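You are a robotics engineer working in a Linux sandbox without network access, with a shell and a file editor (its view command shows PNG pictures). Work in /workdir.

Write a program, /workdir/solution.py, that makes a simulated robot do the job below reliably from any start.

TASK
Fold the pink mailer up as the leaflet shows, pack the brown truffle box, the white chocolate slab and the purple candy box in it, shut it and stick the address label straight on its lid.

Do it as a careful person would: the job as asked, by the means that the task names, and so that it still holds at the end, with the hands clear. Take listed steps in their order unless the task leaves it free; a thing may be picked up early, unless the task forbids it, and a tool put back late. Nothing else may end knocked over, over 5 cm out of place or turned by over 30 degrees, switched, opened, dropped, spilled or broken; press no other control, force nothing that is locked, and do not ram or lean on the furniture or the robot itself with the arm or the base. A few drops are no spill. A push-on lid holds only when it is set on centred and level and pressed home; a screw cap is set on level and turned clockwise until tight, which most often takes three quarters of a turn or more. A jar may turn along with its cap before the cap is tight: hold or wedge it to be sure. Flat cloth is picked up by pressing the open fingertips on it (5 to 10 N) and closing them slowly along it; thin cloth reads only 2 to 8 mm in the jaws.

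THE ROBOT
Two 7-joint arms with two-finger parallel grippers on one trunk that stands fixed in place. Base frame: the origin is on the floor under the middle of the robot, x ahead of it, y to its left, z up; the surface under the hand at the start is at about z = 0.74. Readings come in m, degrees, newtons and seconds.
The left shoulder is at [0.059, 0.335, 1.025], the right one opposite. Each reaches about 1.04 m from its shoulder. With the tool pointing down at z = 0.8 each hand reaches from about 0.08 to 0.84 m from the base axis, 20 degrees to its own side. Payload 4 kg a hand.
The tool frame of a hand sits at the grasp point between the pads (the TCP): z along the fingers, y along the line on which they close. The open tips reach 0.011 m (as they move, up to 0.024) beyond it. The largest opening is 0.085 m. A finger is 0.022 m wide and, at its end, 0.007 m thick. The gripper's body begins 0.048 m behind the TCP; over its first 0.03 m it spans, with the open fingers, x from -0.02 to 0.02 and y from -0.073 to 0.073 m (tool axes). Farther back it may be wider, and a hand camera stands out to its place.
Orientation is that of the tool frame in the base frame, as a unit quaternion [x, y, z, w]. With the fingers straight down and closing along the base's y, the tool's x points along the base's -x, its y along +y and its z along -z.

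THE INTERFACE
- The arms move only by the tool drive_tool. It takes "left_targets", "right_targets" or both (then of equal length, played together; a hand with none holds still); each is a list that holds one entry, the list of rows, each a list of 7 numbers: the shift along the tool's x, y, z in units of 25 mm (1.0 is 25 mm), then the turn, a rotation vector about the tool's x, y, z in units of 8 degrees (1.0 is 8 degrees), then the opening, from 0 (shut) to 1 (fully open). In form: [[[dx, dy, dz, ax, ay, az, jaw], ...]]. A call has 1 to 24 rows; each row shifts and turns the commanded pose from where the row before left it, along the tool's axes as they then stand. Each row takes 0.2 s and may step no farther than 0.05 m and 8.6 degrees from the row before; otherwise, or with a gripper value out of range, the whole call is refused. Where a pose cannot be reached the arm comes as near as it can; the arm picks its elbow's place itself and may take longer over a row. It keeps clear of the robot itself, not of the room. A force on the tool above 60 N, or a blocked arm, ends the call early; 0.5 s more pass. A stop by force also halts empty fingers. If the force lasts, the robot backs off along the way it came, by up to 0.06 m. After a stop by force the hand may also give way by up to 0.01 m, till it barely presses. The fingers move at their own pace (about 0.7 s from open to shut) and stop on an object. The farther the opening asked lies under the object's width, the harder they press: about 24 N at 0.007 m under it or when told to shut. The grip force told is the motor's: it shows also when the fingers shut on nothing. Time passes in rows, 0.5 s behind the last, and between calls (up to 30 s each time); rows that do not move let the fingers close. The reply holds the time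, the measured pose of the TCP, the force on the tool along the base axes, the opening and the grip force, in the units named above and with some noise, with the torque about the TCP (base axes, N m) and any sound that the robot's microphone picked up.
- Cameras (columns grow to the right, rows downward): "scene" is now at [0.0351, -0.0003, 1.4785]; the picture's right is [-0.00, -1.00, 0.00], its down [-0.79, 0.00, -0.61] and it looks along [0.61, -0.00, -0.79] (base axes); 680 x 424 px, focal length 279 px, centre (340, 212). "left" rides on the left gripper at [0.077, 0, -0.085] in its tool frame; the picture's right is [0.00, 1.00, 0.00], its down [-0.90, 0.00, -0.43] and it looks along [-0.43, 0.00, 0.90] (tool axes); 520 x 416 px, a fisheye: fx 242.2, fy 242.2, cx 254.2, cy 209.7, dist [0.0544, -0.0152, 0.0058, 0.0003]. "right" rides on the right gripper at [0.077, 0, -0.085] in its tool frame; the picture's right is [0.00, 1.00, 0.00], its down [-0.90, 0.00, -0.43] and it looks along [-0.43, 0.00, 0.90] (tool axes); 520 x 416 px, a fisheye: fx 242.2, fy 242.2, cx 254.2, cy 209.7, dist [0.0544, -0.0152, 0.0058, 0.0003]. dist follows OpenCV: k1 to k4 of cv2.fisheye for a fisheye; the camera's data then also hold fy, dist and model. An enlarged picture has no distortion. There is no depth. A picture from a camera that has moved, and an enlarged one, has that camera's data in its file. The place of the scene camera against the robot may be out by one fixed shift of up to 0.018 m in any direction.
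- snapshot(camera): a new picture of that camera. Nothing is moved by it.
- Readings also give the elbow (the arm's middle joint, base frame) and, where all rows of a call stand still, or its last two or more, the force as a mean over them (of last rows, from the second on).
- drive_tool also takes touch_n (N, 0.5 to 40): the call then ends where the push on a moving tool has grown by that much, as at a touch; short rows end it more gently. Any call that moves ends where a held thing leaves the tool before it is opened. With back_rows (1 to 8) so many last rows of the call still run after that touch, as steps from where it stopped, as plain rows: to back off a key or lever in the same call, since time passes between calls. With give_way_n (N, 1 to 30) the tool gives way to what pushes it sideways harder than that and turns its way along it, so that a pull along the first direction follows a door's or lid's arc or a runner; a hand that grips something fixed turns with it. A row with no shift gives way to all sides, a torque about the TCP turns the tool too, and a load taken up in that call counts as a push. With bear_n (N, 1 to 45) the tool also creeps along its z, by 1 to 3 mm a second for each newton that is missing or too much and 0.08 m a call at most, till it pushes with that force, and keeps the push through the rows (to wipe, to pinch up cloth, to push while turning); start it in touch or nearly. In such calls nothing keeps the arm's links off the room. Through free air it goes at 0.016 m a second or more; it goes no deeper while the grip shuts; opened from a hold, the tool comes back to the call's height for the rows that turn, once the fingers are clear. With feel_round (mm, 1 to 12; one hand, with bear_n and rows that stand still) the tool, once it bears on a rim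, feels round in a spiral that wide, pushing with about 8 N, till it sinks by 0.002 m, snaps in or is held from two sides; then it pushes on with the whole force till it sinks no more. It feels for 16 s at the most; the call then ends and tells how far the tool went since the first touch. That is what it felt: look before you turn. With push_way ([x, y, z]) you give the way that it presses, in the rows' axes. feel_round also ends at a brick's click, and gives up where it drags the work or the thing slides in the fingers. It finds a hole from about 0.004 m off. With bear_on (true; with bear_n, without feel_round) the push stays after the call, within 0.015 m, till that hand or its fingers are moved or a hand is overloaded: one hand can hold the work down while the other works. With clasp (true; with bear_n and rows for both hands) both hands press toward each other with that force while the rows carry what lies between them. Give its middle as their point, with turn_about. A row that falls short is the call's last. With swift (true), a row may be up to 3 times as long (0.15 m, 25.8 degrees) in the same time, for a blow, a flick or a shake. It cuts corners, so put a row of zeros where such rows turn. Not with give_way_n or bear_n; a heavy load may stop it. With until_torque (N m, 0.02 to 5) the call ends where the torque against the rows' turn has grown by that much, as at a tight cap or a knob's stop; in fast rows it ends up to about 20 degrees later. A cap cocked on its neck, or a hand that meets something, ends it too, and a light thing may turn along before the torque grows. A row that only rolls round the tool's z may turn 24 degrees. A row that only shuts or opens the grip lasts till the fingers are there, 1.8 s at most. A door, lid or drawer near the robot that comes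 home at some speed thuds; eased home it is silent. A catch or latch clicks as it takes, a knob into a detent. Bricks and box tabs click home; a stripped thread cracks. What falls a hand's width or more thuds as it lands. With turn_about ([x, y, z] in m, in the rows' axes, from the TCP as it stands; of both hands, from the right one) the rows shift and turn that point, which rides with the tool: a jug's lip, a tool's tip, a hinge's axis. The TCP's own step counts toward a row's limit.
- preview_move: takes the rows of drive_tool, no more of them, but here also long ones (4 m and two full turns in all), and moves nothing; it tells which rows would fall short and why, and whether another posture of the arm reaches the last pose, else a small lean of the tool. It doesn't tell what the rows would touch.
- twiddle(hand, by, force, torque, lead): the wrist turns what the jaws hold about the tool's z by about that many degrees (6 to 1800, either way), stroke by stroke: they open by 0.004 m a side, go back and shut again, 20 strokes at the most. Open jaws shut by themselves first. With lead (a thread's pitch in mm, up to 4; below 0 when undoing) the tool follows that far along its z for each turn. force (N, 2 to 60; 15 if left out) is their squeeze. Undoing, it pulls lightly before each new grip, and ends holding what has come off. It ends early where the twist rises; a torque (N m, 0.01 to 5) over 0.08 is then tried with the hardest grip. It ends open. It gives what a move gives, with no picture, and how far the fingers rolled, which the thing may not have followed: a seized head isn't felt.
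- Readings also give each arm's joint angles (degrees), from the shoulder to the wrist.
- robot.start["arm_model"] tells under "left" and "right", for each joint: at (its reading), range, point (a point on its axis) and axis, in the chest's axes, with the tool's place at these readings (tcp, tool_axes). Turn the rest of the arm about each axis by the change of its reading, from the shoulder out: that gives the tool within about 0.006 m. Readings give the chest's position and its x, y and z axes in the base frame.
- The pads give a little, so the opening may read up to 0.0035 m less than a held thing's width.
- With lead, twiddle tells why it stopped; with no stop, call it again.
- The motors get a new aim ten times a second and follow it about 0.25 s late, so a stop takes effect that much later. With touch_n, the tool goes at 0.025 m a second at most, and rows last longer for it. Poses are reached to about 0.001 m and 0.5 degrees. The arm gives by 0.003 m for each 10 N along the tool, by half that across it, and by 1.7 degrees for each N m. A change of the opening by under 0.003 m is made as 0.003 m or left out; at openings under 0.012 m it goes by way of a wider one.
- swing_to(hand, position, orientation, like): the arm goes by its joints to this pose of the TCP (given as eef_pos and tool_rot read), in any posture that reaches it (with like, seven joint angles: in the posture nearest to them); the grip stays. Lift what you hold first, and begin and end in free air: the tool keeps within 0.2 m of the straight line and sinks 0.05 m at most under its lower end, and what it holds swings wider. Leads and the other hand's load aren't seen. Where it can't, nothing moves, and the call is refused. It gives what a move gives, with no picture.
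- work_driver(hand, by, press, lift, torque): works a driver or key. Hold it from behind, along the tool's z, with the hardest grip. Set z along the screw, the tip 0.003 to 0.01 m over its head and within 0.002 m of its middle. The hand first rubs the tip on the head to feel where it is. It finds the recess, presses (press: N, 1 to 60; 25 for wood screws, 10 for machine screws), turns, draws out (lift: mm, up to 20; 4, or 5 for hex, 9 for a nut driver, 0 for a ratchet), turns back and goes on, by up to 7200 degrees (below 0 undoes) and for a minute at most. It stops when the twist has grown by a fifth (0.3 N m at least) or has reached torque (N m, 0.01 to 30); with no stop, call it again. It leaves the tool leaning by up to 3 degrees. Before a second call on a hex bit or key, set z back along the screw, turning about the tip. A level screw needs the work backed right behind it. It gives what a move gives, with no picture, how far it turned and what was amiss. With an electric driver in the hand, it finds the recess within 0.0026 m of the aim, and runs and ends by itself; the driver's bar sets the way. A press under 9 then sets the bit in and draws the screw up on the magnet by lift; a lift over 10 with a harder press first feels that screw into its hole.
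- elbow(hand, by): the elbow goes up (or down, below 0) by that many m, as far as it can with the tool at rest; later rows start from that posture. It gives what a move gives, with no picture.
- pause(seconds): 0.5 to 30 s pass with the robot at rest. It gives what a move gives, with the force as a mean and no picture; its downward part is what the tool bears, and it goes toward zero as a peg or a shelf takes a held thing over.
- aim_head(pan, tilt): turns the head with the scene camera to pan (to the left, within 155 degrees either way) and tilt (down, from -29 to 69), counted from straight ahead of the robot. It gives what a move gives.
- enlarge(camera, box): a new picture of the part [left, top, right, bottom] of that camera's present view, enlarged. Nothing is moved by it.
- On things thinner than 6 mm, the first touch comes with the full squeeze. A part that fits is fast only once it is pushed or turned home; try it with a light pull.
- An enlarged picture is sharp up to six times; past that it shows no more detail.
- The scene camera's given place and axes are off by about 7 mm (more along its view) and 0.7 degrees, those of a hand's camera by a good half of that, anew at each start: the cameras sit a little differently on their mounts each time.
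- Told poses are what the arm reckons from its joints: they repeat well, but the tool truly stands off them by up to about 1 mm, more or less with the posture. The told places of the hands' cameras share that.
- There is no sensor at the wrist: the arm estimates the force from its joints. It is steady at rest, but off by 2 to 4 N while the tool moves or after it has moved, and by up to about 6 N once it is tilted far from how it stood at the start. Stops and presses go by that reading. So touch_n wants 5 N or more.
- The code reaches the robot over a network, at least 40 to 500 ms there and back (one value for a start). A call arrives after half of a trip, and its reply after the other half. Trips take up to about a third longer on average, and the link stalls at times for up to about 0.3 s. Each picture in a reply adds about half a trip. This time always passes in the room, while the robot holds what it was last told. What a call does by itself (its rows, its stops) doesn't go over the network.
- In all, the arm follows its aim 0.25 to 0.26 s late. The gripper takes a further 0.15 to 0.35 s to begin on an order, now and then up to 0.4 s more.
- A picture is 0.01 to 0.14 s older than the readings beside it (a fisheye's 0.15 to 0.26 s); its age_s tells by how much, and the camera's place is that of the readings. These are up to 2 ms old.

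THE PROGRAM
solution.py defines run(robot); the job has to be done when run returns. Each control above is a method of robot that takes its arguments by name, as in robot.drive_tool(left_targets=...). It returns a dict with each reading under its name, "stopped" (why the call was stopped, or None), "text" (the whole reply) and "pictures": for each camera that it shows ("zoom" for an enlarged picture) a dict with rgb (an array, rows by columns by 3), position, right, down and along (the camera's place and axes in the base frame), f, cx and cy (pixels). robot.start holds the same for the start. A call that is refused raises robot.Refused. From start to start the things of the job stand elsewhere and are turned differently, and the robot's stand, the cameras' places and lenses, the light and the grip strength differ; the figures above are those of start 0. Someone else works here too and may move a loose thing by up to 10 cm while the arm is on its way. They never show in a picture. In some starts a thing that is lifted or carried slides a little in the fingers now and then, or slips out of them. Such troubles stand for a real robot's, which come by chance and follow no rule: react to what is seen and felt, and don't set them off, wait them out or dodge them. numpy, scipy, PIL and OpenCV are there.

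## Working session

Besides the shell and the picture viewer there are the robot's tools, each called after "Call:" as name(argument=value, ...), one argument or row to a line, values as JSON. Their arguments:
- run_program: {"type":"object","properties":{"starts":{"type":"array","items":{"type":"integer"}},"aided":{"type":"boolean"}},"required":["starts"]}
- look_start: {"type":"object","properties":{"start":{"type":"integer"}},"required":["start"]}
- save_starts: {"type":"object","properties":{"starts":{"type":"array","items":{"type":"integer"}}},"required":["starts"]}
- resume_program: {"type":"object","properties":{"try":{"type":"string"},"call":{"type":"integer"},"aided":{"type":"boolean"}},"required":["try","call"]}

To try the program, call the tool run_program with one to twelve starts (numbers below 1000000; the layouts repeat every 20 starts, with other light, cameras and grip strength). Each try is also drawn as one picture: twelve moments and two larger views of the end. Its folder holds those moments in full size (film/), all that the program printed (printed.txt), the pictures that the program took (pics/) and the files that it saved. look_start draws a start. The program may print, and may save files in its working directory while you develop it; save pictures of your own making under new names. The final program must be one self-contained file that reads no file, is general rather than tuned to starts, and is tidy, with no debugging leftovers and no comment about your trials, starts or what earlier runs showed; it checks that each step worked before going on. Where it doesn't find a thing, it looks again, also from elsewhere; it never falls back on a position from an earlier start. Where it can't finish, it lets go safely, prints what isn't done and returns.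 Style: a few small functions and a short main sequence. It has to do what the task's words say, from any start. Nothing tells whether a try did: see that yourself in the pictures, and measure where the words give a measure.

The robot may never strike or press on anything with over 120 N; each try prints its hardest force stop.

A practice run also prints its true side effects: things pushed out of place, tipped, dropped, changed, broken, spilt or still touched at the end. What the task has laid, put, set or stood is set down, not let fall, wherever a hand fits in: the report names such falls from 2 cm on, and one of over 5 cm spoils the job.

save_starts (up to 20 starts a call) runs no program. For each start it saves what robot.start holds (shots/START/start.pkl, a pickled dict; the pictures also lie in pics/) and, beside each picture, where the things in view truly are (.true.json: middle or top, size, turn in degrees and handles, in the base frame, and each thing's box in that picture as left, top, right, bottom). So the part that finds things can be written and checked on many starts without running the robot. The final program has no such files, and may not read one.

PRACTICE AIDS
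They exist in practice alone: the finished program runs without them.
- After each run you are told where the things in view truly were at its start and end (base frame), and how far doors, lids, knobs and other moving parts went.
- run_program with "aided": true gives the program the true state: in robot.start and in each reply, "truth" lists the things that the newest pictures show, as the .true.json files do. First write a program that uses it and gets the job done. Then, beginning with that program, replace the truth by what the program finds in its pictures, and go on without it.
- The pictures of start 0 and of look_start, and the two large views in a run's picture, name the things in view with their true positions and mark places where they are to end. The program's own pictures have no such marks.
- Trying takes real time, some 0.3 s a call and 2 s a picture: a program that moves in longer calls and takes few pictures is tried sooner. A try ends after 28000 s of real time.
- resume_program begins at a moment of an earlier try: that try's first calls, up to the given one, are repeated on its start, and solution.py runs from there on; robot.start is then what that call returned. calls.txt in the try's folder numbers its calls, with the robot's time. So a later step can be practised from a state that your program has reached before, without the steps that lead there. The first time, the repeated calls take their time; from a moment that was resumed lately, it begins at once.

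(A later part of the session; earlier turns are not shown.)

Call:
run_program(
  starts=[11,19,4,3],
  aided=true,
)

```text
start 11: the program ran to its end; ended at 269 s after 90 calls; force stops 0; side effects: gift mailer is still touched; gift mailer right front ear is still touched; gift mailer right back ear is still touched; gift mailer right side is still touched; picture: runs/037_start11/film.png
truly, at the start (base frame, m): pink mailer middle [0.426, -0.143, 0.749], turned -50.0 degrees; brown truffle box middle [0.445, 0.264, 0.757], turned 51.0 degrees; pink mailer inside top [0.429, -0.14, 0.751], turned -50.0 degrees; white chocolate slab middle [0.294, 0.257, 0.756], turned -83.0 degrees; purple candy box middle [0.598, 0.162, 0.757], turned 147.0 degrees; address label middle [0.413, -0.44, 0.824], turned -90.0 degrees; pink mailer right outer wall middle [0.506, -0.239, 0.749], turned to 0.0 degrees (shut 90.0, open 0.0); pink mailer right back ear middle [0.566, -0.176, 0.749], turned to 0.0 degrees (shut 90.0, open 0.0); pink mailer right wall top middle [0.528, -0.266, 0.749], turned to -0.0 degrees (shut 90.0, open 0.0); pink mailer right inner wall middle [0.55, -0.292, 0.749], turned to -0.0 degrees (shut 90.0, open 0.0); parcel board middle [0.46, -0.12, 0.744], turned -90.0 degrees; pink mailer back wall middle [0.494, -0.086, 0.749], turned to -0.0 degrees (shut 90.0, open 0.0); pink mailer right front ear middle [0.433, -0.287, 0.749], turned to -0.0 degrees (shut 90.0, open 0.0); pink mailer front wall middle [0.359, -0.199, 0.749], turned to 0.0 degrees (shut 90.0, open 0.0); pink mailer right lid wing middle [0.628, -0.112, 0.749], turned to 0.0 degrees (shut 90.0, open 0.0); pink mailer lid middle [0.56, -0.031, 0.749],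 turned to 0.0 degrees (shut 90.0, open 0.0)
truly, at the end (base frame, m): pink mailer middle [0.463, -0.127, 0.75], turned -87.0 degrees; brown truffle box middle [0.446, 0.264, 0.757], turned 51.0 degrees; pink mailer inside top [0.467, -0.127, 0.751], turned -87.0 degrees; white chocolate slab middle [0.295, 0.257, 0.756], turned -83.0 degrees; purple candy box middle [0.599, 0.162, 0.757], turned 147.0 degrees; address label middle [0.414, -0.44, 0.823], turned -90.0 degrees; pink mailer right back ear middle [0.498, -0.216, 0.779], turned to 89.5 degrees (shut 90.0, open 0.0); pink mailer right front ear middle [0.434, -0.219, 0.781], turned to 89.3 degrees (shut 90.0, open 0.0); pink mailer right outer wall middle [0.469, -0.252, 0.75], turned to 0.4 degrees (shut 90.0, open 0.0); pink mailer left lid wing middle [0.498, -0.044, 0.87], turned to 90.3 degrees (shut 90.0, open 0.0); pink mailer right wall top middle [0.471, -0.287, 0.75], turned to 0.3 degrees (shut 90.0, open 0.0); pink mailer left inner wall middle [0.459, -0.028, 0.813], turned to 87.1 degrees (shut 90.0, open 0.0); pink mailer left wall top middle [0.458, 0.002, 0.805], turned to 29.0 degrees (shut 90.0, open 0.0); pink mailer right lid wing middle [0.512, -0.222, 0.869], turned to 49.2 degrees (shut 90.0, open 0.0); parcel board middle [0.461, -0.12, 0.744], turned -90.0 degrees; pink mailer left front ear middle [0.426, -0.04, 0.781], turned to 92.0 degrees (shut 90.0, open 0.0)
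truly, parts that move: pink mailer right outer wall turns from 90 (shut) to 0 (open) degrees: 0 at the start, 0 to 1.6 on the way, 0.4 at the end; pink mailer right back ear turns from 90 (shut) to 0 (open) degrees: 0 at the start, -42.2 to 162.2 on the way, 89.5 at the end; pink mailer right wall top turns from 90 (shut) to 0 (open) degrees: -0 at the start, -0 to 0.3 on the way, 0.3 at the end; pink mailer right inner wall turns from 90 (shut) to 0 (open) degrees: -0 at the start, -0 to -0 on the way, 0 at the end; pink mailer back wall turns from 90 (shut) to 0 (open) degrees: -0 at the start, -0 to 163.7 on the way, 92.4 at the end; pink mailer right front ear turns from 90 (shut) to 0 (open) degrees: -0 at the start, -0 to 164.3 on the way, 89.3 at the end; pink mailer front wall turns from 90 (shut) to 0 (open) degrees: 0 at the start, 0 to 89.2 on the way, 88.5 at the end; pink mailer right lid wing turns from 90 (shut) to 0 (open) degrees: 0 at the start, 0 to 91.3 on the way, 49.2 at the end
FAILED a side wall did not lock

start 19: the program ran to its end; ended at 267 s after 99 calls; force stops 0; side effects: gift mailer right front ear is still touched; picture: runs/037_start19/film.png
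truly, at the start (base frame, m): pink mailer middle [0.589, -0.028, 0.749], turned -150.0 degrees; brown truffle box middle [0.62, 0.182, 0.757], turned -171.0 degrees; pink mailer inside top [0.591, -0.031, 0.751], turned -150.0 degrees; white chocolate slab middle [0.416, 0.208, 0.756], turned 63.0 degrees; purple candy box middle [0.716, 0.26, 0.757], turned 149.0 degrees; address label middle [0.563, -0.44, 0.824], turned -90.0 degrees; pink mailer right inner wall middle [0.42, -0.123, 0.749], turned to -0.0 degrees (shut 90.0, open 0.0); pink mailer right wall top middle [0.45, -0.107, 0.749], turned to -0.0 degrees (shut 90.0, open 0.0); pink mailer right outer wall middle [0.48, -0.089, 0.749], turned to 0.0 degrees (shut 90.0, open 0.0); pink mailer right back ear middle [0.532, -0.16, 0.749], turned to 0.0 degrees (shut 90.0, open 0.0); pink mailer front wall middle [0.546, 0.049, 0.749], turned to 0.0 degrees (shut 90.0, open 0.0); pink mailer left front ear middle [0.646, 0.104, 0.749], turned to -0.0 degrees (shut 90.0, open 0.0); pink mailer right front ear middle [0.446, -0.009, 0.749], turned to -0.0 degrees (shut 90.0, open 0.0); pink mailer right lid wing middle [0.584, -0.232, 0.749], turned to 0.0 degrees (shut 90.0, open 0.0); parcel board middle [0.61, -0.12, 0.744], turned -90.0 degrees; pink mailer back wall middle [0.632, -0.104, 0.749], turned to -0.0 degrees (shut 90.0, open 0.0)
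truly, at the end (base frame, m): pink mailer middle [0.499, -0.112, 0.75], turned -82.0 degrees; brown truffle box middle [0.621, 0.182, 0.757], turned -171.0 degrees; pink mailer inside top [0.503, -0.111, 0.751], turned -82.0 degrees; white chocolate slab middle [0.417, 0.208, 0.756], turned 63.0 degrees; purple candy box middle [0.717, 0.26, 0.757], turned 149.0 degrees; address label middle [0.564, -0.44, 0.823], turned -90.0 degrees; pink mailer right front ear middle [0.48, -0.207, 0.781], turned to 84.9 degrees (shut 90.0, open 0.0); pink mailer right outer wall middle [0.517, -0.235, 0.75], turned to 0.7 degrees (shut 90.0, open 0.0); pink mailer right wall top middle [0.522, -0.27, 0.751], turned to 0.2 degrees (shut 90.0, open 0.0); pink mailer left inner wall middle [0.485, -0.011, 0.812], turned to 69.5 degrees (shut 90.0, open 0.0); pink mailer right back ear middle [0.6, -0.213, 0.757], turned to -0.2 degrees (shut 90.0, open 0.0); pink mailer left wall top middle [0.48, 0.019, 0.802], turned to 48.2 degrees (shut 90.0, open 0.0); pink mailer right inner wall middle [0.527, -0.304, 0.751], turned to 0.1 degrees (shut 90.0, open 0.0); pink mailer left front ear middle [0.454, -0.026, 0.781], turned to 88.0 degrees (shut 90.0, open 0.0); pink mailer front wall middle [0.442, -0.12, 0.781], turned to 88.7 degrees (shut 90.0, open 0.0); pink mailer left outer wall middle [0.483, 0.001, 0.775], turned to 51.1 degrees (shut 90.0, open 0.0)
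truly, parts that move: pink mailer right inner wall turns from 90 (shut) to 0 (open) degrees: -0 at the start, -0 to 0.1 on the way, 0.1 at the end; pink mailer right wall top turns from 90 (shut) to 0 (open) degrees: -0 at the start, -0 to 0.2 on the way, 0.2 at the end; pink mailer right outer wall turns from 90 (shut) to 0 (open) degrees: 0 at the start, 0 to 1 on the way, 0.7 at the end; pink mailer right back ear turns from 90 (shut) to 0 (open) degrees: 0 at the start, -1.1 to 0.4 on the way, -0.2 at the end; pink mailer front wall turns from 90 (shut) to 0 (open) degrees: 0 at the start, 0 to 103.6 on the way, 88.7 at the end; pink mailer left front ear turns from 90 (shut) to 0 (open) degrees: -0 at the start, -0.2 to 157.5 on the way, 88 at the end; pink mailer right front ear turns from 90 (shut) to 0 (open) degrees: -0 at the start, -0 to 162.6 on the way, 84.9 at the end; pink mailer right lid wing turns from 90 (shut) to 0 (open) degrees: 0 at the start, -0.6 to 0.1 on the way, -0.6 at the end
FAILED a side wall did not lock

start 4: the program ran to its end; ended at 255 s after 87 calls; force stops 2, the hardest at 77 N; side effects: gift mailer right front ear is still touched; gift mailer right back ear is still touched; picture: runs/037_start4/film.png
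truly, at the start (base frame, m): pink mailer middle [0.465, -0.02, 0.749], turned -90.0 degrees; brown truffle box middle [0.53, 0.318, 0.757], turned -133.0 degrees; pink mailer inside top [0.469, -0.02, 0.751], turned -90.0 degrees; white chocolate slab middle [0.688, 0.226, 0.756], turned 98.0 degrees; purple candy box middle [0.64, 0.358, 0.757], turned 137.0 degrees; address label middle [0.513, -0.34, 0.824], turned -90.0 degrees; pink mailer right back ear middle [0.552, -0.135, 0.749], turned to 0.0 degrees (shut 90.0, open 0.0); pink mailer right outer wall middle [0.465, -0.145, 0.749], turned to 0.0 degrees (shut 90.0, open 0.0); pink mailer right wall top middle [0.465, -0.18, 0.749], turned to -0.0 degrees (shut 90.0, open 0.0); pink mailer right inner wall middle [0.465, -0.214, 0.749], turned to -0.0 degrees (shut 90.0, open 0.0); pink mailer right lid wing middle [0.64, -0.125, 0.749], turned to 0.0 degrees (shut 90.0, open 0.0); pink mailer back wall middle [0.553, -0.02, 0.749], turned to -0.0 degrees (shut 90.0, open 0.0); label feeder middle [0.571, -0.34, 0.785], turned -90.0 degrees; pink mailer right front ear middle [0.378, -0.135, 0.749], turned to -0.0 degrees (shut 90.0, open 0.0); parcel board middle [0.56, -0.02, 0.744], turned -90.0 degrees; pink mailer lid middle [0.639, -0.02, 0.749], turned to 0.0 degrees (shut 90.0, open 0.0)
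truly, at the end (base frame, m): pink mailer middle [0.454, -0.027, 0.75], turned -87.0 degrees; brown truffle box middle [0.531, 0.318, 0.757], turned -133.0 degrees; pink mailer inside top [0.458, -0.027, 0.752], turned -87.0 degrees; white chocolate slab middle [0.689, 0.226, 0.756], turned 98.0 degrees; purple candy box middle [0.641, 0.358, 0.757], turned 137.0 degrees; address label middle [0.514, -0.34, 0.823], turned -90.0 degrees; pink mailer right front ear middle [0.428, -0.119, 0.779], turned to 90.1 degrees (shut 90.0, open 0.0); pink mailer right back ear middle [0.49, -0.116, 0.78], turned to 90.1 degrees (shut 90.0, open 0.0); pink mailer right outer wall middle [0.461, -0.152, 0.75], turned to 0.8 degrees (shut 90.0, open 0.0); pink mailer left inner wall middle [0.449, 0.078, 0.818], turned to 78.8 degrees (shut 90.0, open 0.0); pink mailer right wall top middle [0.463, -0.187, 0.75], turned to 0.6 degrees (shut 90.0, open 0.0); pink mailer left lid wing middle [0.508, 0.08, 0.869], turned to 2.8 degrees (shut 90.0, open 0.0); pink mailer left wall top middle [0.447, 0.106, 0.803], turned to 27.9 degrees (shut 90.0, open 0.0); pink mailer left front ear middle [0.419, 0.061, 0.781], turned to 89.7 degrees (shut 90.0, open 0.0); pink mailer front wall middle [0.398, -0.03, 0.781], turned to 90.8 degrees (shut 90.0, open 0.0); pink mailer back wall middle [0.511, -0.025, 0.782], turned to 89.9 degrees (shut 90.0, open 0.0)
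truly, parts that move: pink mailer right back ear turns from 90 (shut) to 0 (open) degrees: 0 at the start, -39.8 to 172 on the way, 90.1 at the end; pink mailer right outer wall turns from 90 (shut) to 0 (open) degrees: 0 at the start, -0.2 to 3 on the way, 0.8 at the end; pink mailer right wall top turns from 90 (shut) to 0 (open) degrees: -0 at the start, -0 to 0.6 on the way, 0.6 at the end; pink mailer right inner wall turns from 90 (shut) to 0 (open) degrees: -0 at the start, -0 to -0 on the way, 0 at the end; pink mailer right lid wing turns from 90 (shut) to 0 (open) degrees: 0 at the start, 0 to 0.2 on the way, 0.2 at the end; pink mailer back wall turns from 90 (shut) to 0 (open) degrees: -0 at the start, -0.1 to 162.5 on the way, 89.9 at the end; pink mailer right front ear turns from 90 (shut) to 0 (open) degrees: -0 at the start, -0 to 159.9 on the way, 90.1 at the end; pink mailer lid turns from 90 (shut) to 0 (open) degrees: 0 at the start, -1.1 to 5.8 on the way, 0.1 at the end
FAILED a side wall did not lock

start 3: the program ran to its end; ended at 275 s after 90 calls; force stops 2, the hardest at 65 N; side effects: gift mailer right front ear is still touched; gift mailer right back ear is still touched; picture: runs/037_start3/film.png
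truly, at the start (base frame, m): pink mailer middle [0.415, -0.12, 0.749], turned -90.0 degrees; brown truffle box middle [0.339, 0.172, 0.757], turned 94.0 degrees; pink mailer inside top [0.419, -0.12, 0.751], turned -90.0 degrees; white chocolate slab middle [0.629, 0.175, 0.756], turned 21.0 degrees; purple candy box middle [0.425, 0.246, 0.757], turned 91.0 degrees; address label middle [0.463, -0.44, 0.824], turned -90.0 degrees; pink mailer right back ear middle [0.502, -0.235, 0.749], turned to 0.0 degrees (shut 90.0, open 0.0); pink mailer back wall middle [0.503, -0.12, 0.749], turned to -0.0 degrees (shut 90.0, open 0.0); pink mailer right lid wing middle [0.59, -0.225, 0.749], turned to 0.0 degrees (shut 90.0, open 0.0); pink mailer right outer wall middle [0.415, -0.245, 0.749], turned to 0.0 degrees (shut 90.0, open 0.0); parcel board middle [0.51, -0.12, 0.744], turned -90.0 degrees; pink mailer left inner wall middle [0.415, 0.074, 0.749], turned to -0.0 degrees (shut 90.0, open 0.0); pink mailer right wall top middle [0.415, -0.28, 0.749], turned to -0.0 degrees (shut 90.0, open 0.0); pink mailer lid middle [0.59, -0.12, 0.749], turned to 0.0 degrees (shut 90.0, open 0.0); pink mailer left wall top middle [0.415, 0.04, 0.749], turned to -0.0 degrees (shut 90.0, open 0.0); pink mailer right inner wall middle [0.415, -0.314, 0.749], turned to -0.0 degrees (shut 90.0, open 0.0)
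truly, at the end (base frame, m): pink mailer middle [0.458, -0.145, 0.752], turned -86.0 degrees; brown truffle box middle [0.34, 0.172, 0.757], turned 94.0 degrees; pink mailer inside top [0.462, -0.145, 0.754], turned -86.0 degrees; white chocolate slab middle [0.63, 0.175, 0.756], turned 21.0 degrees; purple candy box middle [0.426, 0.246, 0.757], turned 91.0 degrees; address label middle [0.464, -0.44, 0.823], turned -90.0 degrees; pink mailer right front ear middle [0.433, -0.238, 0.78], turned to 90.2 degrees (shut 90.0, open 0.0); pink mailer right back ear middle [0.496, -0.233, 0.78], turned to 90.2 degrees (shut 90.0, open 0.0); pink mailer right outer wall middle [0.467, -0.269, 0.75], turned to 1.8 degrees (shut 90.0, open 0.0); pink mailer left inner wall middle [0.449, -0.027, 0.823], turned to 68.9 degrees (shut 90.0, open 0.0); pink mailer right wall top middle [0.47, -0.304, 0.75], turned to 0.9 degrees (shut 90.0, open 0.0); pink mailer left lid wing middle [0.51, -0.039, 0.874], turned to 5.4 degrees (shut 90.0, open 0.0); pink mailer left front ear middle [0.42, -0.058, 0.785], turned to 89.9 degrees (shut 90.0, open 0.0); pink mailer right lid wing middle [0.511, -0.244, 0.869], turned to 43.9 degrees (shut 90.0, open 0.0); pink mailer left wall top middle [0.447, -0.004, 0.8], turned to 30.7 degrees (shut 90.0, open 0.0); pink mailer front wall middle [0.401, -0.15, 0.784], turned to 89.7 degrees (shut 90.0, open 0.0)
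truly, parts that move: pink mailer right back ear turns from 90 (shut) to 0 (open) degrees: 0 at the start, -42.7 to 167.4 on the way, 90.2 at the end; pink mailer back wall turns from 90 (shut) to 0 (open) degrees: -0 at the start, -0 to 164.3 on the way, 92.4 at the end; pink mailer right lid wing turns from 90 (shut) to 0 (open) degrees: 0 at the start, 0 to 93.2 on the way, 43.9 at the end; pink mailer right outer wall turns from 90 (shut) to 0 (open) degrees: 0 at the start, 0 to 2.8 on the way, 1.8 at the end; pink mailer left inner wall turns from 90 (shut) to 0 (open) degrees: -0 at the start, -0 to 121.6 on the way, 68.9 at the end; pink mailer right wall top turns from 90 (shut) to 0 (open) degrees: -0 at the start, -0 to 0.9 on the way, 0.9 at the end; pink mailer lid turns from 90 (shut) to 0 (open) degrees: 0 at the start, -2.1 to 6.1 on the way, -0 at the end; pink mailer left wall top turns from 90 (shut) to 0 (open) degrees: -0 at the start, -0.8 to 57.9 on the way, 30.7 at the end
FAILED a side wall did not lock
```

```bash
cd /workdir; for s in 11 19 4 3; do echo "== $s"; cut -c1-220 runs/037_start$s/log.txt; done
```

```text
== 11
lift     t34 l -73,29,44 F-11,0,4 w52.5 r 9,20,11 F-4,-6,44 w0.0 | d0,0,1 y0 BW=0 FW=45
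pinch    t38 l -64,30,36 F-1,-1,4 w2.9 r 10,20,11 F-4,-5,44 w0.0 | d1,1,1 y0 BW=0 FW=75
way [(0.437, -0.147, 50), (0.47, -0.16, 80)]
turned   t49 l -39,-56,96 F-1,-0,-1 w30.1 r -93,-257,222 F1,-2,2 w0.0 | d32,-32,1 y40 BW=0 FW=56
lift     t60 l 241,48,39 F12,-3,7 w53.1 r -16,151,7 F-5,2,44 w0.0 | d-2,-0,2 y-1 FW=55 TF=45 bw~-0
pinch    t64 l 243,52,23 F-4,0,-1 w3.2 r -16,150,7 F-4,1,44 w0.0 | d-2,-0,2 y-1 FW=55 L=3 TF=44 bw~1
NOTE t68 left hand out of reach, approached as far as the arm can: row 11 (row 11: the arm would meet the other arm; short by 0.026 m and 3.0 degrees) [[-112.0, -43.0, -133.0, 67.0, -28.0, 83.0, -15.0]]
swing    t68 l 76,51,200 F1,2,-2 w3.2 r -15,150,7 F-4,0,43 w0.0 | d0,-1,5 y-1 tilt1 FW=55 LOW=-6 LWT=4 L=7 TF=7 bw~82
rest1    t74 l 226,49,96 F-1,-1,-1 w0.0 r -15,149,7 F-2,-0,45 w0.0 | d-1,-1,2 y-1 FW=55 TF=20 bw~30
NOTE t78 left hand out of reach, approached as far as the arm can: row 18 (row 18: the arm would meet the other arm; short by 0.003 m and 2.0 degrees) [[-119.0, -50.0, -143.0, 88.0, -56.0, 54.0, 9.0]]
peak     t78 l 17,47,33 F13,6,16 w0.0 r -15,149,7 F-2,-1,44 w0.0 | d-2,-1,1 y-1 BW=143 FW=55 LBE=-11
held     t84 l 7,46,16 F17,7,34 w0.0 r -16,149,7 F-3,-2,44 w0.0 | d-3,-2,1 y-1 BW=164 FW=47 LBE=-79
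rest     t88 l 130,51,71 F-0,-1,-0 w0.0 r -16,149,7 F-3,-1,45 w0.0 | d-3,-2,2 y-1 BW=97 FW=47 LBE=-42
pinch    t101 r -74,-47,36 F1,-2,3 w3.2 | d2,0,1 y0 BW=94 FW=61 RBE=-42
way [(0.47, -0.146, 68), (0.45, -0.125, 3)]
carried  t105 r -41,66,41 F-4,-5,30 w3.2 | d20,22,1 y-75 BW=91 FW=88 RBE=-42
ear      t115 l 41,53,21 F-0,-1,1 w0.0 | d3,-2,1 y-2 BW=81 FW=88 LBE=161 LLW=12
ear      t126 l -29,57,21 F2,0,-1 w0.0 | d3,-2,1 y-2 BW=81 FW=88 LBE=89 LFE=162
eared    t130 l 0,150,51 F-1,-1,-0 w0.0 | d3,-2,1 y-2 FW=88 LBE=89 LFE=92 LLW=12 bw~84
ears     t134 l 9,90,19 F1,0,3 w3.2 r -59,-47,40 F5,-5,27 w3.2 | d-1,1,1 y0 BW=81 FW=88 LBE=91 LFE=91 LLW=12
held     t136 l 7,88,7 F-9,7,29 w3.2 r -58,-47,40 F7,-3,26 w3.2 | d0,0,1 y0 BW=92 FW=89 LBE=93 LFE=93 LLW=12
ear      t148 r 37,-54,21 F-2,-4,4 w0.0 | d4,-1,2 y1 BW=92 LBE=94 LFE=93 RBE=162 RLW=91
ear      t158 r -29,-58,19 F3,-3,2 w0.0 | d4,-1,2 y1 FW=89 LBE=93 LFE=93 RBE=91 RFE=164 RLW=88 bw~103
eared    t162 r 0,-150,50 F-0,-2,2 w0.0 | d4,-1,1 y1 LBE=93 LFE=93 RFE=92 RLW=50 bw~101
ears     t166 l 8,87,7 F-4,4,26 w3.5 r 8,-91,17 F2,-3,3 w3.2 | d-0,-1,2 y-1 LBE=93 LFE=93 RBE=90 RFE=90 RLW=50 bw~100
held     t168 l 8,87,7 F-3,3,25 w3.5 r 10,-90,7 F-3,-5,38 w3.2 | d-0,-1,1 y-1 LBE=93 LFE=93 RBE=90 RFE=90 RLW=50 bw~100
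lift     t181 l -20,178,49 F-4,12,13 w52.8 r 11,-90,7 F-3,-5,38 w3.2 | d0,0,1 y0 LFE=92 LIW=46 LWT=4 RBE=90 RFE=90 RLW=50 bw~101
pinch    t185 l -20,181,28 F1,-6,-1 w2.9 r 11,-90,7 F-3,-4,38 w3.2 | d0,0,1 y0 BW=92 LIW=35 LOW=5 LWT=7 RBE=90 RFE=90 RLW=50
up       t191 l -19,134,92 F0,-0,-0 w30.1 | d0,0,1 y0 LFE=92 LIW=18 LLW=40 LOW=54 RBE=90 RFE=90 RLW=50 bw~96
outer    t198 l -19,121,69 F0,1,-2 w49.9 | d0,0,3 y0 tilt1 LBE=90 LFE=92 LIW=11 LLW=88 LOW=89 RBE=90 RFE=91 bw~100
down     t202 l -17,79,20 F2,6,9 w49.6 | d0,0,1 y0 LBE=90 LFE=92 LIW=112 LOW=90 LWT=11 RBE=91 RFE=91
squeeze  t205 l -18,87,28 F0,-0,8 w45.1 | d0,0,1 y0 LBE=89 LFE=90 LIW=123 LLW=115 LOW=84 LWT=4 RBE=91 RFE=91 bw~98
squeeze  t216 l -18,87,28 F-1,0,7 w44.5 | d0,0,1 y1 LBE=89 LFE=90 LIW=123 LLW=114 LOW=84 LWT=4 RBE=91 RFE=91 bw~98
squeeze  t226 l -19,88,27 F-1,0,8 w44.5 | d0,1,1 y1 LBE=89 LFE=90 LIW=124 LLW=116 LOW=84 RBE=91 RFE=91 bw~98
NOTE t240 stopped in row 6 (left hand): the held thing left the tool; the commanded pose is now the measured one []
open     t242 l -20,89,97 F0,-1,-0 w25.3 | d0,1,2 y1 LFE=90 LIW=106 LLW=89 LOW=73 LWT=4 RBE=91 RFE=91 RLW=49 bw~98
rim      t245 l -20,87,65 F-1,2,14 w0.0 | d0,1,1 y0 LBE=89 LFE=92 LIW=112 LLW=89 LOW=74 LWT=6 RBE=91 RFE=91 bw~99
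rim      t246 l -19,83,64 F-2,-0,26 w0.0 | d0,0,1 y0 LBE=89 LFE=100 LIW=112 LLW=89 LOW=78 LWT=6 RBE=91 RFE=91 bw~99
outer    t253 l -20,122,68 F1,-2,0 w49.9 | d-0,-1,2 y0 LBE=89 LFE=90 LIW=105 LLW=88 LOW=76 LWT=4 RBE=91 RFE=91 bw~99
down     t257 l -20,78,17 F-1,1,3 w34.7 | d0,0,1 y0 LBE=90 LFE=90 LIW=140 LOW=90 LWT=9 RBE=91 RFE=91
squeeze  t260 l -20,90,22 F1,2,-3 w9.1 | d0,0,4 y0 tilt1 LBE=90 LFE=90 LIW=122 LOW=90 LWT=57 RBE=90 RFE=91
open     t263 l -20,89,98 F-1,-2,-1 w25.3 | d0,1,2 y0 LFE=89 LIW=86 LLW=92 LOW=60 LWT=28 RBE=90 RFE=90 RLW=49 bw~99
rim      t266 l -19,86,65 F-2,1,16 w0.0 | d1,1,1 y0 LBE=89 LFE=98 LIW=89 LLW=90 LOW=61 LWT=30 RBE=90 RFE=89 bw~98
rim      t268 l -20,85,64 F-4,3,27 w0.0 | d1,1,1 y0 LBE=89 LFE=104 LIW=89 LLW=90 LOW=62 LWT=30 RBE=90 RFE=89 bw~98
== 19
lift     t30 l -72,30,45 F-12,-2,8 w52.1 r 19,26,10 F3,-8,28 w0.0 | d0,0,1 y-1 BW=0 FW=47
pinch    t34 l -65,30,35 F-3,1,1 w3.1 r 19,27,10 F3,-8,29 w0.0 | d1,1,1 y0 BW=0 FW=76
way [(0.584, -0.041, -48), (0.54, -0.16, 60)]
turned   t45 l 94,-173,98 F1,-1,-1 w30.1 | d82,-96,1 y120 BW=-0 FW=58
lift     t55 l 240,48,41 F9,-4,6 w51.5 r -14,149,7 F-7,4,36 w0.0 | d-1,-1,2 y-1 BW=-0 FW=58 TF=46
pinch    t59 l 242,49,23 F-3,-1,-0 w3.1 r -14,149,7 F-6,3,36 w0.0 | d-1,-1,2 y-1 BW=0 FW=57 L=3 TF=43
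NOTE t63 left hand out of reach, approached as far as the arm can: row 11 (row 11: the arm would meet the other arm; short by 0.017 m and 2.0 degrees) [[-126.0, -52.0, -136.0, 47.0, -29.0, 90.0, 6.0]]
swing    t63 l 67,50,201 F1,1,-2 w3.1 r -13,149,7 F-5,3,36 w0.0 | d1,-0,8 y0 tilt1 BW=82 FW=57 LOW=-8 LWT=7 L=6 TF=6
NOTE t68 left hand out of reach, approached as far as the arm can: row 3 (row 3: joint 1, 6 at its end (1 is at the shoulder); short by 0.004 m and 1.0 degrees) [[-176.0, -68.0, -145.0, 24.0, -71.0, 118.0, 29.0]]
rest1    t68 l 283,52,202 F0,-1,-1 w0.0 r -12,149,7 F-4,3,36 w0.0 | d2,-1,2 y-1 BW=32 FW=57 TF=15
peak     t74 l 10,48,14 F-1,0,1 w0.0 r -12,149,7 F-2,2,35 w0.0 | d2,-1,2 y-1 BW=11 FW=57
held     t80 l 8,48,5 F-2,-1,1 w0.0 r -11,149,7 F-2,1,35 w0.0 | d2,-1,2 y-1 BW=11 FW=57
rest     t83 l 141,49,79 F-0,-1,-1 w0.0 r -11,149,7 F-2,1,35 w0.0 | d2,-1,2 y-1 BW=11 TF=59
pinch    t97 r -74,-48,35 F0,-1,0 w2.8 | d-4,0,6 y0 tilt4 BW=12 FW=58
way [(0.539, -0.142, 48), (0.5, -0.125, 3)]
carried  t100 r -78,72,31 F1,0,3 w2.8 | d-6,52,2 y-56 BW=15 FW=90
ear      t109 l 39,54,21 F-0,-1,2 w0.0 | d0,0,2 y0 BW=16 FW=89
ear      t120 l -31,59,21 F1,-1,-0 w0.0 | d0,0,2 y0 BW=17 FW=89 LFE=158
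eared    t124 l -0,151,51 F-1,-1,1 w0.0 | d0,0,2 y0 FW=90 LFE=89
ears     t128 l 7,91,18 F1,-3,1 w2.8 r -57,-49,31 F1,2,3 w2.8 | d1,-0,1 y0 BW=17 FW=89 LFE=89
held     t129 l 9,87,15 F-4,5,39 w2.8 r -57,-49,31 F5,1,-2 w3.1 | d-1,-1,1 y-1 BW=17 FW=92 LFE=91
ear      t141 r 41,-53,21 F-2,-1,1 w0.0 | d-0,-2,2 y-1 BW=14 FW=92 LFE=91
ear      t150 r -28,-57,19 F0,-3,-2 w0.0 | d3,2,1 y1 BW=14 FW=92 LFE=92 RFE=163
eared    t154 r 1,-151,51 F1,0,-1 w0.0 | d3,2,1 y1 FW=92 LFE=92 RFE=104
ears     t158 l 9,87,14 F-3,4,36 w2.8 r 11,-87,18 F2,4,1 w2.8 | d0,0,1 y0 FW=92 LFE=92 RFE=93
held     t160 l 10,87,14 F-2,2,34 w2.8 r 11,-87,15 F-7,-1,46 w2.8 | d0,0,1 y0 FW=92 LFE=92 RFE=93
lift     t172 l -19,179,47 F-3,13,10 w51.5 r 11,-88,13 F-6,-2,43 w2.8 | d0,0,1 y0 FW=92 LFE=92 LIW=41 LWT=7 RFE=92
pinch    t176 l -20,182,28 F3,-5,1 w3.1 r 12,-88,13 F-6,-1,43 w2.8 | d0,0,1 y0 FW=92 LFE=92 LIW=35 LOW=4 LWT=9 RFE=92
up       t183 l -20,135,92 F1,-2,0 w30.1 | d1,-0,1 y0 FW=92 LFE=92 LIW=16 LOW=54 RFE=92
outer    t189 l -21,123,69 F-0,-1,-1 w49.6 | d0,0,1 y0 FW=92 LFE=92 LIW=17 LOW=87 RFE=92
down     t193 l -20,78,17 F-1,-2,2 w34.7 | d0,0,1 y0 FW=92 LFE=98 LIW=100 LOW=91 LWT=52 RFE=92
NOTE t195 stopped in row 7 (left hand): the held thing left the tool; the commanded pose is now the measured one []
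squeeze  t197 l -19,89,26 F-1,0,4 w9.3 | d-0,-1,1 y0 FW=91 LFE=90 LIW=123 LOW=90 LWT=56 RFE=92
open     t199 l -20,89,96 F-1,-1,0 w24.8 | d-2,2,2 y1 FW=91 LFE=89 LIW=70 LOW=51 LWT=30 RFE=89
rim      t202 l -20,86,66 F-4,4,18 w0.0 | d-2,2,1 y1 FW=91 LFE=93 LIW=86 LOW=51 LWT=34 RFE=89
rim      t203 l -19,85,65 F-5,5,28 w0.0 | d-2,2,1 y1 FW=91 LFE=102 LIW=88 LOW=52 LWT=33 RFE=89
outer    t210 l -20,122,68 F0,-1,-1 w50.5 | d-0,-1,2 y0 FW=91 LFE=89 LIW=69 LOW=51 LWT=30 RFE=90
NOTE t215 stopped in row 14 (left hand): the held thing left the tool; the commanded pose is now the measured one []
down     t216 l -18,79,25 F-1,3,19 w40.3 | d1,-2,1 y0 FW=91 LFE=92 LIW=71 LOW=90 LWT=91 RFE=90
squeeze  t219 l -21,85,28 F-3,-3,12 w35.3 | d0,2,1 y0 FW=91 LFE=90 LIW=91 LOW=89 LWT=78 RFE=88
NOTE t229 stopped in row 9 (left hand): the held thing left the tool; the commanded pose is now the measured one []
squeeze  t230 l -21,85,29 F-3,-7,9 w35.3 | d-1,3,1 y0 FW=91 LFE=90 LIW=98 LOW=89 LWT=74 RFE=87
NOTE t239 stopped in row 8 (left hand): the held thing left the tool; the commanded pose is now the measured one []
NOTE t241 stopped in row 3 (left hand): the held thing left the tool; the commanded pose is now the measured one []
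squeeze  t242 l -20,87,29 F-2,-4,10 w35.3 | d-0,6,1 y0 FW=90 LFE=90 LIW=101 LOW=89 LWT=72 RFE=87
NOTE t249 stopped in row 4 (left hand): the held thing left the tool; the commanded pose is now the measured one []
NOTE t251 stopped in row 1 (left hand): the held thing left the tool; the commanded pose is now the measured one []
NOTE t252 stopped in row 1 (left hand): the held thing left the tool; the commanded pose is now the measured one []
NOTE t254 stopped in row 1 (left hand): the held thing left the tool; the commanded pose is now the measured one []
NOTE t261 stopped in row 6 (left hand): the held thing left the tool; the commanded pose is now the measured one []
open     t262 l -20,89,97 F-1,-2,-1 w35.7 | d-4,9,2 y3 FW=89 LFE=88 LIW=69 LOW=52 LWT=47 RFE=85
rim      t265 l -20,88,56 F-1,-0,2 w35.7 | d-4,9,2 y3 FW=89 LFE=88 LIW=70 LOW=51 LWT=49 RFE=85
rim      t266 l -20,87,55 F-3,1,12 w35.7 | d-4,8,1 y3 FW=89 LFE=89 LIW=72 LOW=51 LWT=48 RFE=85
== 4
lift     t36 l 11,-20,10 F-9,3,33 w0.0 r -74,-30,43 F-14,-3,5 w52.8 | d1,0,1 y0 BW=0 FW=43
pinch    t40 l 11,-20,10 F-10,3,34 w0.0 r -64,-29,36 F1,-1,0 w2.9 | d1,0,1 y0 BW=0 FW=75
way [(0.474, -0.028, 11), (0.54, -0.08, 90)]
turned   t51 r 105,-117,96 F-1,1,0 w29.9 | d76,-46,1 y91 BW=-0 FW=56
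lift     t65 l 240,48,40 F10,-4,8 w52.8 r -15,150,7 F-5,6,38 w0.0 | d-2,0,2 y0 BW=-0 FW=56 TF=46
pinch    t69 l 243,52,24 F-7,4,3 w2.9 r -15,149,7 F-4,5,37 w0.0 | d-1,-1,2 y0 BW=0 FW=56 L=3 TF=43
swing    t74 l 28,50,199 F2,-0,-1 w3.2 r -14,148,7 F-3,4,36 w0.0 | d1,-1,6 y0 tilt1 BW=95 FW=56 LOW=-6 LWT=5 L=6
rest1    t80 l 227,51,97 F-3,4,4 w0.0 r -13,148,7 F-2,3,36 w0.0 | d1,-2,2 y0 BW=44 FW=56 TF=12
peak     t85 l 17,49,31 F18,11,31 w0.0 r -13,147,7 F-2,2,36 w0.0 | d-0,-3,1 y0 BW=146 FW=56 LBE=-17
held     t91 l 9,49,17 F10,8,24 w0.0 r -13,147,7 F-2,1,35 w0.0 | d-0,-3,1 y-1 BW=162 FW=49 LBE=-78
rest     t94 l 137,51,82 F-2,4,3 w0.0 r -13,147,7 F-2,2,36 w0.0 | d-0,-3,2 y-1 BW=95 LBE=-40 TF=12
pinch    t108 r -73,-48,35 F2,0,-1 w2.9 | d1,-1,2 y0 BW=92 FW=62 RBE=-40
way [(0.531, -0.06, 78), (0.45, -0.025, 3)]
carried  t113 r -10,147,39 F-2,-1,20 w3.2 | d39,93,1 y-86 BW=86 FW=89 RBE=-40
ear      t121 l 38,54,19 F-1,-1,3 w0.0 | d0,0,1 y-1 BW=81 FW=89 LBE=163
ear      t131 l -31,59,19 F0,-2,1 w0.0 | d0,1,1 y-1 BW=81 FW=89 LBE=90 LFE=160
eared    t135 l -2,151,51 F-1,-3,-0 w0.0 | d0,1,1 y-1 FW=89 LBE=90 LFE=90 bw~81
ears     t140 l 7,91,18 F0,-2,3 w3.2 r -56,-46,39 F-0,-1,20 w3.2 | d0,0,1 y0 BW=81 FW=89 LBE=89 LFE=89
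held     t142 l 6,90,7 F-9,2,35 w2.9 r -56,-46,39 F5,-2,18 w2.9 | d0,0,1 y0 BW=92 FW=90 LBE=90 LFE=90
ear      t154 r 40,-52,19 F-2,2,2 w0.0 | d1,-0,2 y0 BW=92 LBE=90 LFE=90 RBE=172
ear      t164 r -30,-58,19 F1,1,0 w0.0 | d1,-0,2 y0 BW=92 FW=90 LBE=90 LFE=90 RBE=96 RFE=160
eared    t169 r -0,-150,50 F-0,1,0 w0.0 | d1,-0,2 y0 LBE=90 LFE=90 RBE=96 RFE=89 bw~92
ears     t174 l 7,90,7 F-6,2,34 w2.9 r 8,-89,17 F-1,-3,0 w3.2 | d0,0,2 y0 FW=90 LBE=90 LFE=90 RBE=90 RFE=90 bw~92
held     t175 l 7,90,7 F-5,1,33 w2.9 r 9,-89,8 F-5,-5,34 w3.2 | d0,0,1 y0 BW=92 FW=90 LBE=90 LFE=90 RBE=91 RFE=91
lift     t193 l -22,179,46 F-3,10,11 w52.8 r 9,-89,8 F-3,-4,33 w3.2 | d0,0,1 y0 BW=92 FW=90 LFE=90 LIW=39 LWT=8 RBE=91 RFE=91
pinch    t197 l -22,182,28 F-2,-9,2 w3.2 r 9,-88,8 F-2,-3,33 w3.2 | d0,0,1 y0 BW=92 FW=90 LIW=34 LOW=4 LWT=9 RBE=91 RFE=91
up       t203 l -22,135,91 F-2,-1,-0 w29.9 | d-1,-1,1 y1 FW=90 LFE=90 LIW=20 LOW=50 LWT=3 RBE=91 RFE=91 bw~92
NOTE t209 stopped in row 6 (left hand): the force on the tool passed its limit at 77 N (the readings are from after the stop); the commanded pose is now the measured one []
outer    t209 l -20,126,55 F-2,-5,1 w9.6 | d1,-1,6 y0 tilt3 LBE=90 LFE=90 LIW=30 LOW=68 RBE=91 RFE=91 bw~91
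down     t213 l -18,82,15 F-2,-3,6 w35.7 | d2,-1,1 y0 FW=89 LBE=90 LFE=90 LIW=138 LOW=90 LWT=18 RBE=90 RFE=90
squeeze  t217 l -19,93,19 F-2,-3,2 w9.6 | d0,3,4 y0 tilt2 FW=89 LBE=90 LFE=90 LIW=122 LOW=90 LWT=57 RBE=88 RFE=88
open     t219 l -19,92,94 F-1,-2,-1 w25.2 | d3,1,5 y-1 tilt2 LBE=89 LFE=89 LIW=75 LOW=51 LWT=27 RBE=89 RFE=89 bw~90
rim      t222 l -19,91,60 F-4,1,16 w0.0 | d3,1,1 y-1 LBE=93 LFE=95 LIW=99 LOW=29 LWT=32 RBE=89 RFE=89 bw~90
rim      t224 l -18,90,60 F-4,2,32 w0.0 | d3,1,1 y-1 LBE=96 LFE=97 LIW=99 LOW=30 LWT=33 RBE=89 RFE=89 bw~90
outer    t232 l -19,126,65 F-2,-2,-0 w50.5 | d1,-1,4 y0 tilt2 LBE=90 LFE=90 LIW=74 LOW=60 LWT=26 RBE=90 RFE=90 bw~91
NOTE t236 stopped in row 14 (left hand): the force on the tool passed its limit at 60 N (the readings are from after the stop); the commanded pose is now the measured one []
down     t236 l -17,76,41 F-0,2,4 w41.5 | d2,-1,2 y0 tilt1 FW=92 LBE=89 LFE=93 LIW=128 LOW=86 RBE=90 RFE=90
squeeze  t239 l -17,77,36 F-1,-10,28 w37.7 | d2,-1,1 y-1 FW=91 LBE=89 LFE=89 LIW=134 LOW=87 RBE=90 RFE=90
NOTE t241 left hand out of reach, approached as far as the arm can: row 1 (row 1: the arm can't take that pose from this posture; short by 0.0 m and 3.0 degrees) [[15.0, 42.0, -32.0, 102.0, 30.0, 43.0, 114.0]]
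NOTE t243 stopped in row 3 (left hand): the held thing left the tool; the commanded pose is now the measured one []
squeeze  t246 l -20,91,20 F-2,-1,-4 w9.6 | d4,1,8 y-1 tilt2 FW=91 LBE=90 LFE=90 LIW=122 LOW=90 LWT=57 RBE=89 RFE=89
open     t248 l -19,90,96 F-3,-2,-1 w25.2 | d0,0,2 y0 tilt1 LBE=89 LFE=89 LIW=79 LOW=52 LWT=27 RBE=90 RFE=90 bw~89
rim      t252 l -20,89,65 F-3,2,22 w0.0 | d1,-0,1 y0 LBE=90 LFE=90 LIW=91 LOW=50 LWT=30 RBE=90 RFE=90 bw~89
rim      t253 l -20,88,65 F-5,5,36 w0.0 | d1,-1,1 y0 LBE=94 LFE=94 LIW=91 LOW=50 LWT=30 RBE=90 RFE=90 bw~89
== 3
lift     t33 l -73,29,45 F-11,1,7 w52.0 r 9,20,10 F-4,-6,45 w0.0 | d0,0,1 y0 BW=0 FW=46
pinch    t40 l -66,28,38 F-1,1,3 w2.8 r 9,20,10 F-3,-6,46 w0.0 | d0,0,1 y0 BW=0 FW=76
way [(0.429, -0.124, 11), (0.51, -0.15, 80)]
turned   t50 l 55,-82,97 F0,-2,2 w29.9 r 105,-280,222 F-1,1,0 w0.0 | d95,-15,1 y79 BW=0 FW=56
lift     t62 l 240,47,40 F13,-3,6 w51.5 r -15,151,7 F-6,3,39 w0.0 | d-3,-1,2 y-1 FW=56 TF=46 bw~-0
pinch    t66 l 244,52,24 F-4,1,-1 w2.8 r -15,151,7 F-5,2,39 w0.0 | d-2,-0,2 y-1 FW=56 TF=44 bw~1
NOTE t70 left hand out of reach, approached as far as the arm can: row 12 (row 12: the arm would meet the other arm; short by 0.026 m and 3.0 degrees) [[-117.0, -48.0, -135.0, 55.0, -26.0, 89.0, -17.0]]
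swing    t70 l 52,51,202 F3,0,-1 w2.8 r -14,151,7 F-4,1,39 w0.0 | d0,-1,6 y0 tilt1 FW=56 LOW=-6 LWT=4 L=6 TF=4 bw~90
rest1    t75 l 226,50,96 F-1,-0,-2 w0.0 r -14,151,7 F-3,1,39 w0.0 | d-1,-1,2 y0 FW=56 TF=15 bw~36
NOTE t81 left hand out of reach, approached as far as the arm can: row 20 (row 20: the arm would meet the other arm; short by 0.003 m and 2.0 degrees) [[-120.0, -54.0, -139.0, 80.0, -53.0, 60.0, 6.0]]
peak     t81 l 15,48,31 F18,9,24 w0.0 r -14,150,7 F-3,-1,38 w0.0 | d-2,-1,1 y-1 BW=146 FW=56 LBE=-17
held     t87 l 6,48,16 F22,11,46 w0.0 r -14,150,7 F-4,-2,38 w0.0 | d-3,-3,1 y-1 BW=164 FW=46 LBE=-79
rest     t90 l 129,50,67 F-1,-2,-1 w0.0 r -14,150,7 F-4,-1,38 w0.0 | d-3,-3,2 y-1 BW=98 FW=46 LBE=-43
pinch    t104 r -73,-46,36 F2,0,3 w3.2 | d3,-1,1 y0 BW=95 FW=61 RBE=-43
way [(0.503, -0.136, 67), (0.45, -0.125, 3)]
carried  t108 r -60,104,41 F-2,-0,26 w3.2 | d-2,60,1 y-74 BW=88 FW=89 RBE=-43
ear      t116 l 39,54,19 F0,-1,2 w0.0 | d0,1,1 y0 BW=82 FW=89 LBE=166
ear      t128 l -32,58,18 F1,0,0 w0.0 | d0,1,1 y-1 BW=82 FW=89 LBE=92 LFE=160
eared    t132 l -1,151,50 F-1,-1,2 w0.0 | d0,1,1 y-1 BW=82 FW=89 LBE=92 LFE=90
ears     t136 l 6,91,16 F-1,-1,2 w2.8 r -58,-46,41 F0,-1,27 w3.2 | d0,0,1 y0 BW=82 FW=89 LBE=89 LFE=89
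held     t138 l 5,87,10 F-10,4,36 w3.7 r -55,-46,41 F7,-1,25 w3.7 | d0,0,1 y0 BW=88 FW=92 LBE=94 LFE=93
ear      t151 r 37,-52,20 F-6,-2,1 w0.0 | d1,-1,1 y0 BW=91 LBE=92 LFE=92 RBE=167 RLW=93
ear      t160 r -31,-58,19 F1,-2,-0 w0.0 | d2,-1,2 y0 BW=91 FW=92 LBE=92 LFE=91 RBE=93 RFE=164 RLW=87
eared    t165 r -1,-150,50 F-2,0,-1 w0.0 | d2,-1,2 y0 LBE=92 LFE=91 RBE=93 RFE=94 RLW=44 bw~99
ears     t169 l 6,88,7 F-4,3,30 w3.2 r 6,-90,17 F-0,-2,1 w2.8 | d0,0,2 y0 FW=92 LBE=91 LFE=91 RBE=90 RFE=90 RLW=44 bw~99
held     t171 l 6,89,7 F-2,2,29 w3.2 r 7,-90,15 F-12,-7,54 w3.2 | d0,0,1 y0 FW=92 LBE=91 LFE=91 RBE=90 RFE=90 RLW=44 bw~99
lift     t188 l -21,180,46 F-2,15,13 w52.0 r 8,-89,13 F-9,-7,49 w3.2 | d0,0,1 y0 FW=92 LFE=91 LIW=42 LWT=5 RBE=91 RFE=91 RLW=44 bw~99
pinch    t192 l -22,182,27 F2,-8,-1 w3.2 r 8,-89,13 F-9,-5,49 w3.2 | d0,0,1 y1 BW=92 FW=92 LIW=35 LOW=4 LWT=8 RBE=91 RFE=91 RLW=44
up       t198 l -21,135,90 F-0,0,1 w29.9 | d-0,-1,1 y1 LFE=91 LIW=21 LOW=50 LWT=3 RBE=91 RFE=91 RLW=44 bw~92
NOTE t202 stopped in row 9 (left hand): the force on the tool passed its limit at 60 N (the readings are from after the stop); the commanded pose is now the measured one []
NOTE t205 stopped in row 8 (left hand): the force on the tool passed its limit at 65 N (the readings are from after the stop); the commanded pose is now the measured one []
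outer    t205 l -13,114,60 F1,-1,-1 w29.9 | d1,-17,7 y1 tilt3 LBE=91 LFE=90 LIW=27 LLW=5 LOW=74 RBE=90 RFE=90 bw~87
down     t208 l -17,74,22 F-1,-6,14 w43.9 | d0,-14,1 y0 FW=90 LBE=89 LFE=89 LIW=120 LOW=84 LWT=8 RBE=89 RFE=89
squeeze  t211 l -18,87,32 F-2,-2,18 w35.2 | d0,-14,1 y0 LBE=88 LFE=89 LIW=114 LOW=77 LWT=6 RBE=89 RFE=89 RLW=44 bw~95
squeeze  t222 l -18,87,32 F-2,-4,19 w35.2 | d1,-15,1 y0 LBE=92 LFE=90 LIW=112 LOW=78 LWT=8 RBE=89 RFE=89 RLW=44 bw~95
squeeze  t232 l -18,88,32 F-1,-3,20 w35.2 | d1,-15,1 y0 LBE=89 LFE=89 LIW=109 LOW=79 LWT=13 RBE=89 RFE=89 RLW=44 bw~95
NOTE t246 stopped in row 6 (left hand): the held thing left the tool; the commanded pose is now the measured one []
open     t247 l -20,89,97 F0,-1,0 w35.7 | d1,-17,5 y0 tilt2 LBE=89 LFE=89 LIW=66 LLW=5 LOW=45 LWT=26 RBE=90 RFE=90 bw~89
rim      t250 l -19,88,57 F1,2,5 w35.7 | d1,-17,3 y0 tilt1 LBE=89 LFE=89 LIW=92 LLW=5 LOW=39 LWT=32 RBE=90 RFE=90 bw~88
rim      t252 l -19,88,51 F-1,3,10 w35.7 | d2,-18,1 y0 LBE=90 LFE=89 LIW=92 LLW=5 LOW=40 LWT=32 RBE=91 RFE=91 bw~89
outer    t259 l -20,122,67 F-0,0,-0 w50.4 | d-0,-1,4 y0 tilt2 LBE=90 LFE=89 LIW=71 LLW=5 LOW=52 LWT=27 RBE=90 RFE=90 bw~89
down     t263 l -20,78,15 F0,-1,3 w35.7 | d-0,-1,4 y0 tilt2 FW=90 LBE=89 LFE=89 LIW=115 LOW=89 LWT=41 RBE=90 RFE=90
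squeeze  t266 l -20,90,21 F0,2,-4 w9.2 | d0,1,8 y0 tilt3 FW=90 LBE=90 LFE=90 LIW=122 LOW=90 LWT=58 RBE=89 RFE=89
open     t270 l -20,89,97 F-1,1,3 w25.3 | d0,0,5 y0 tilt2 LBE=89 LFE=89 LIW=69 LLW=5 LOW=51 LWT=31 RBE=90 RFE=90 bw~88
rim      t273 l -18,87,63 F0,3,15 w0.0 | d-0,-1,1 y0 LBE=93 LFE=92 LIW=92 LLW=5 LOW=31 LWT=36 RBE=90 RFE=90 bw~89
rim      t274 l -18,85,62 F-1,3,25 w0.0 | d-0,-1,1 y0 LBE=99 LFE=98 LIW=92 LLW=5 LOW=32 LWT=36 RBE=90 RFE=90 bw~89
```

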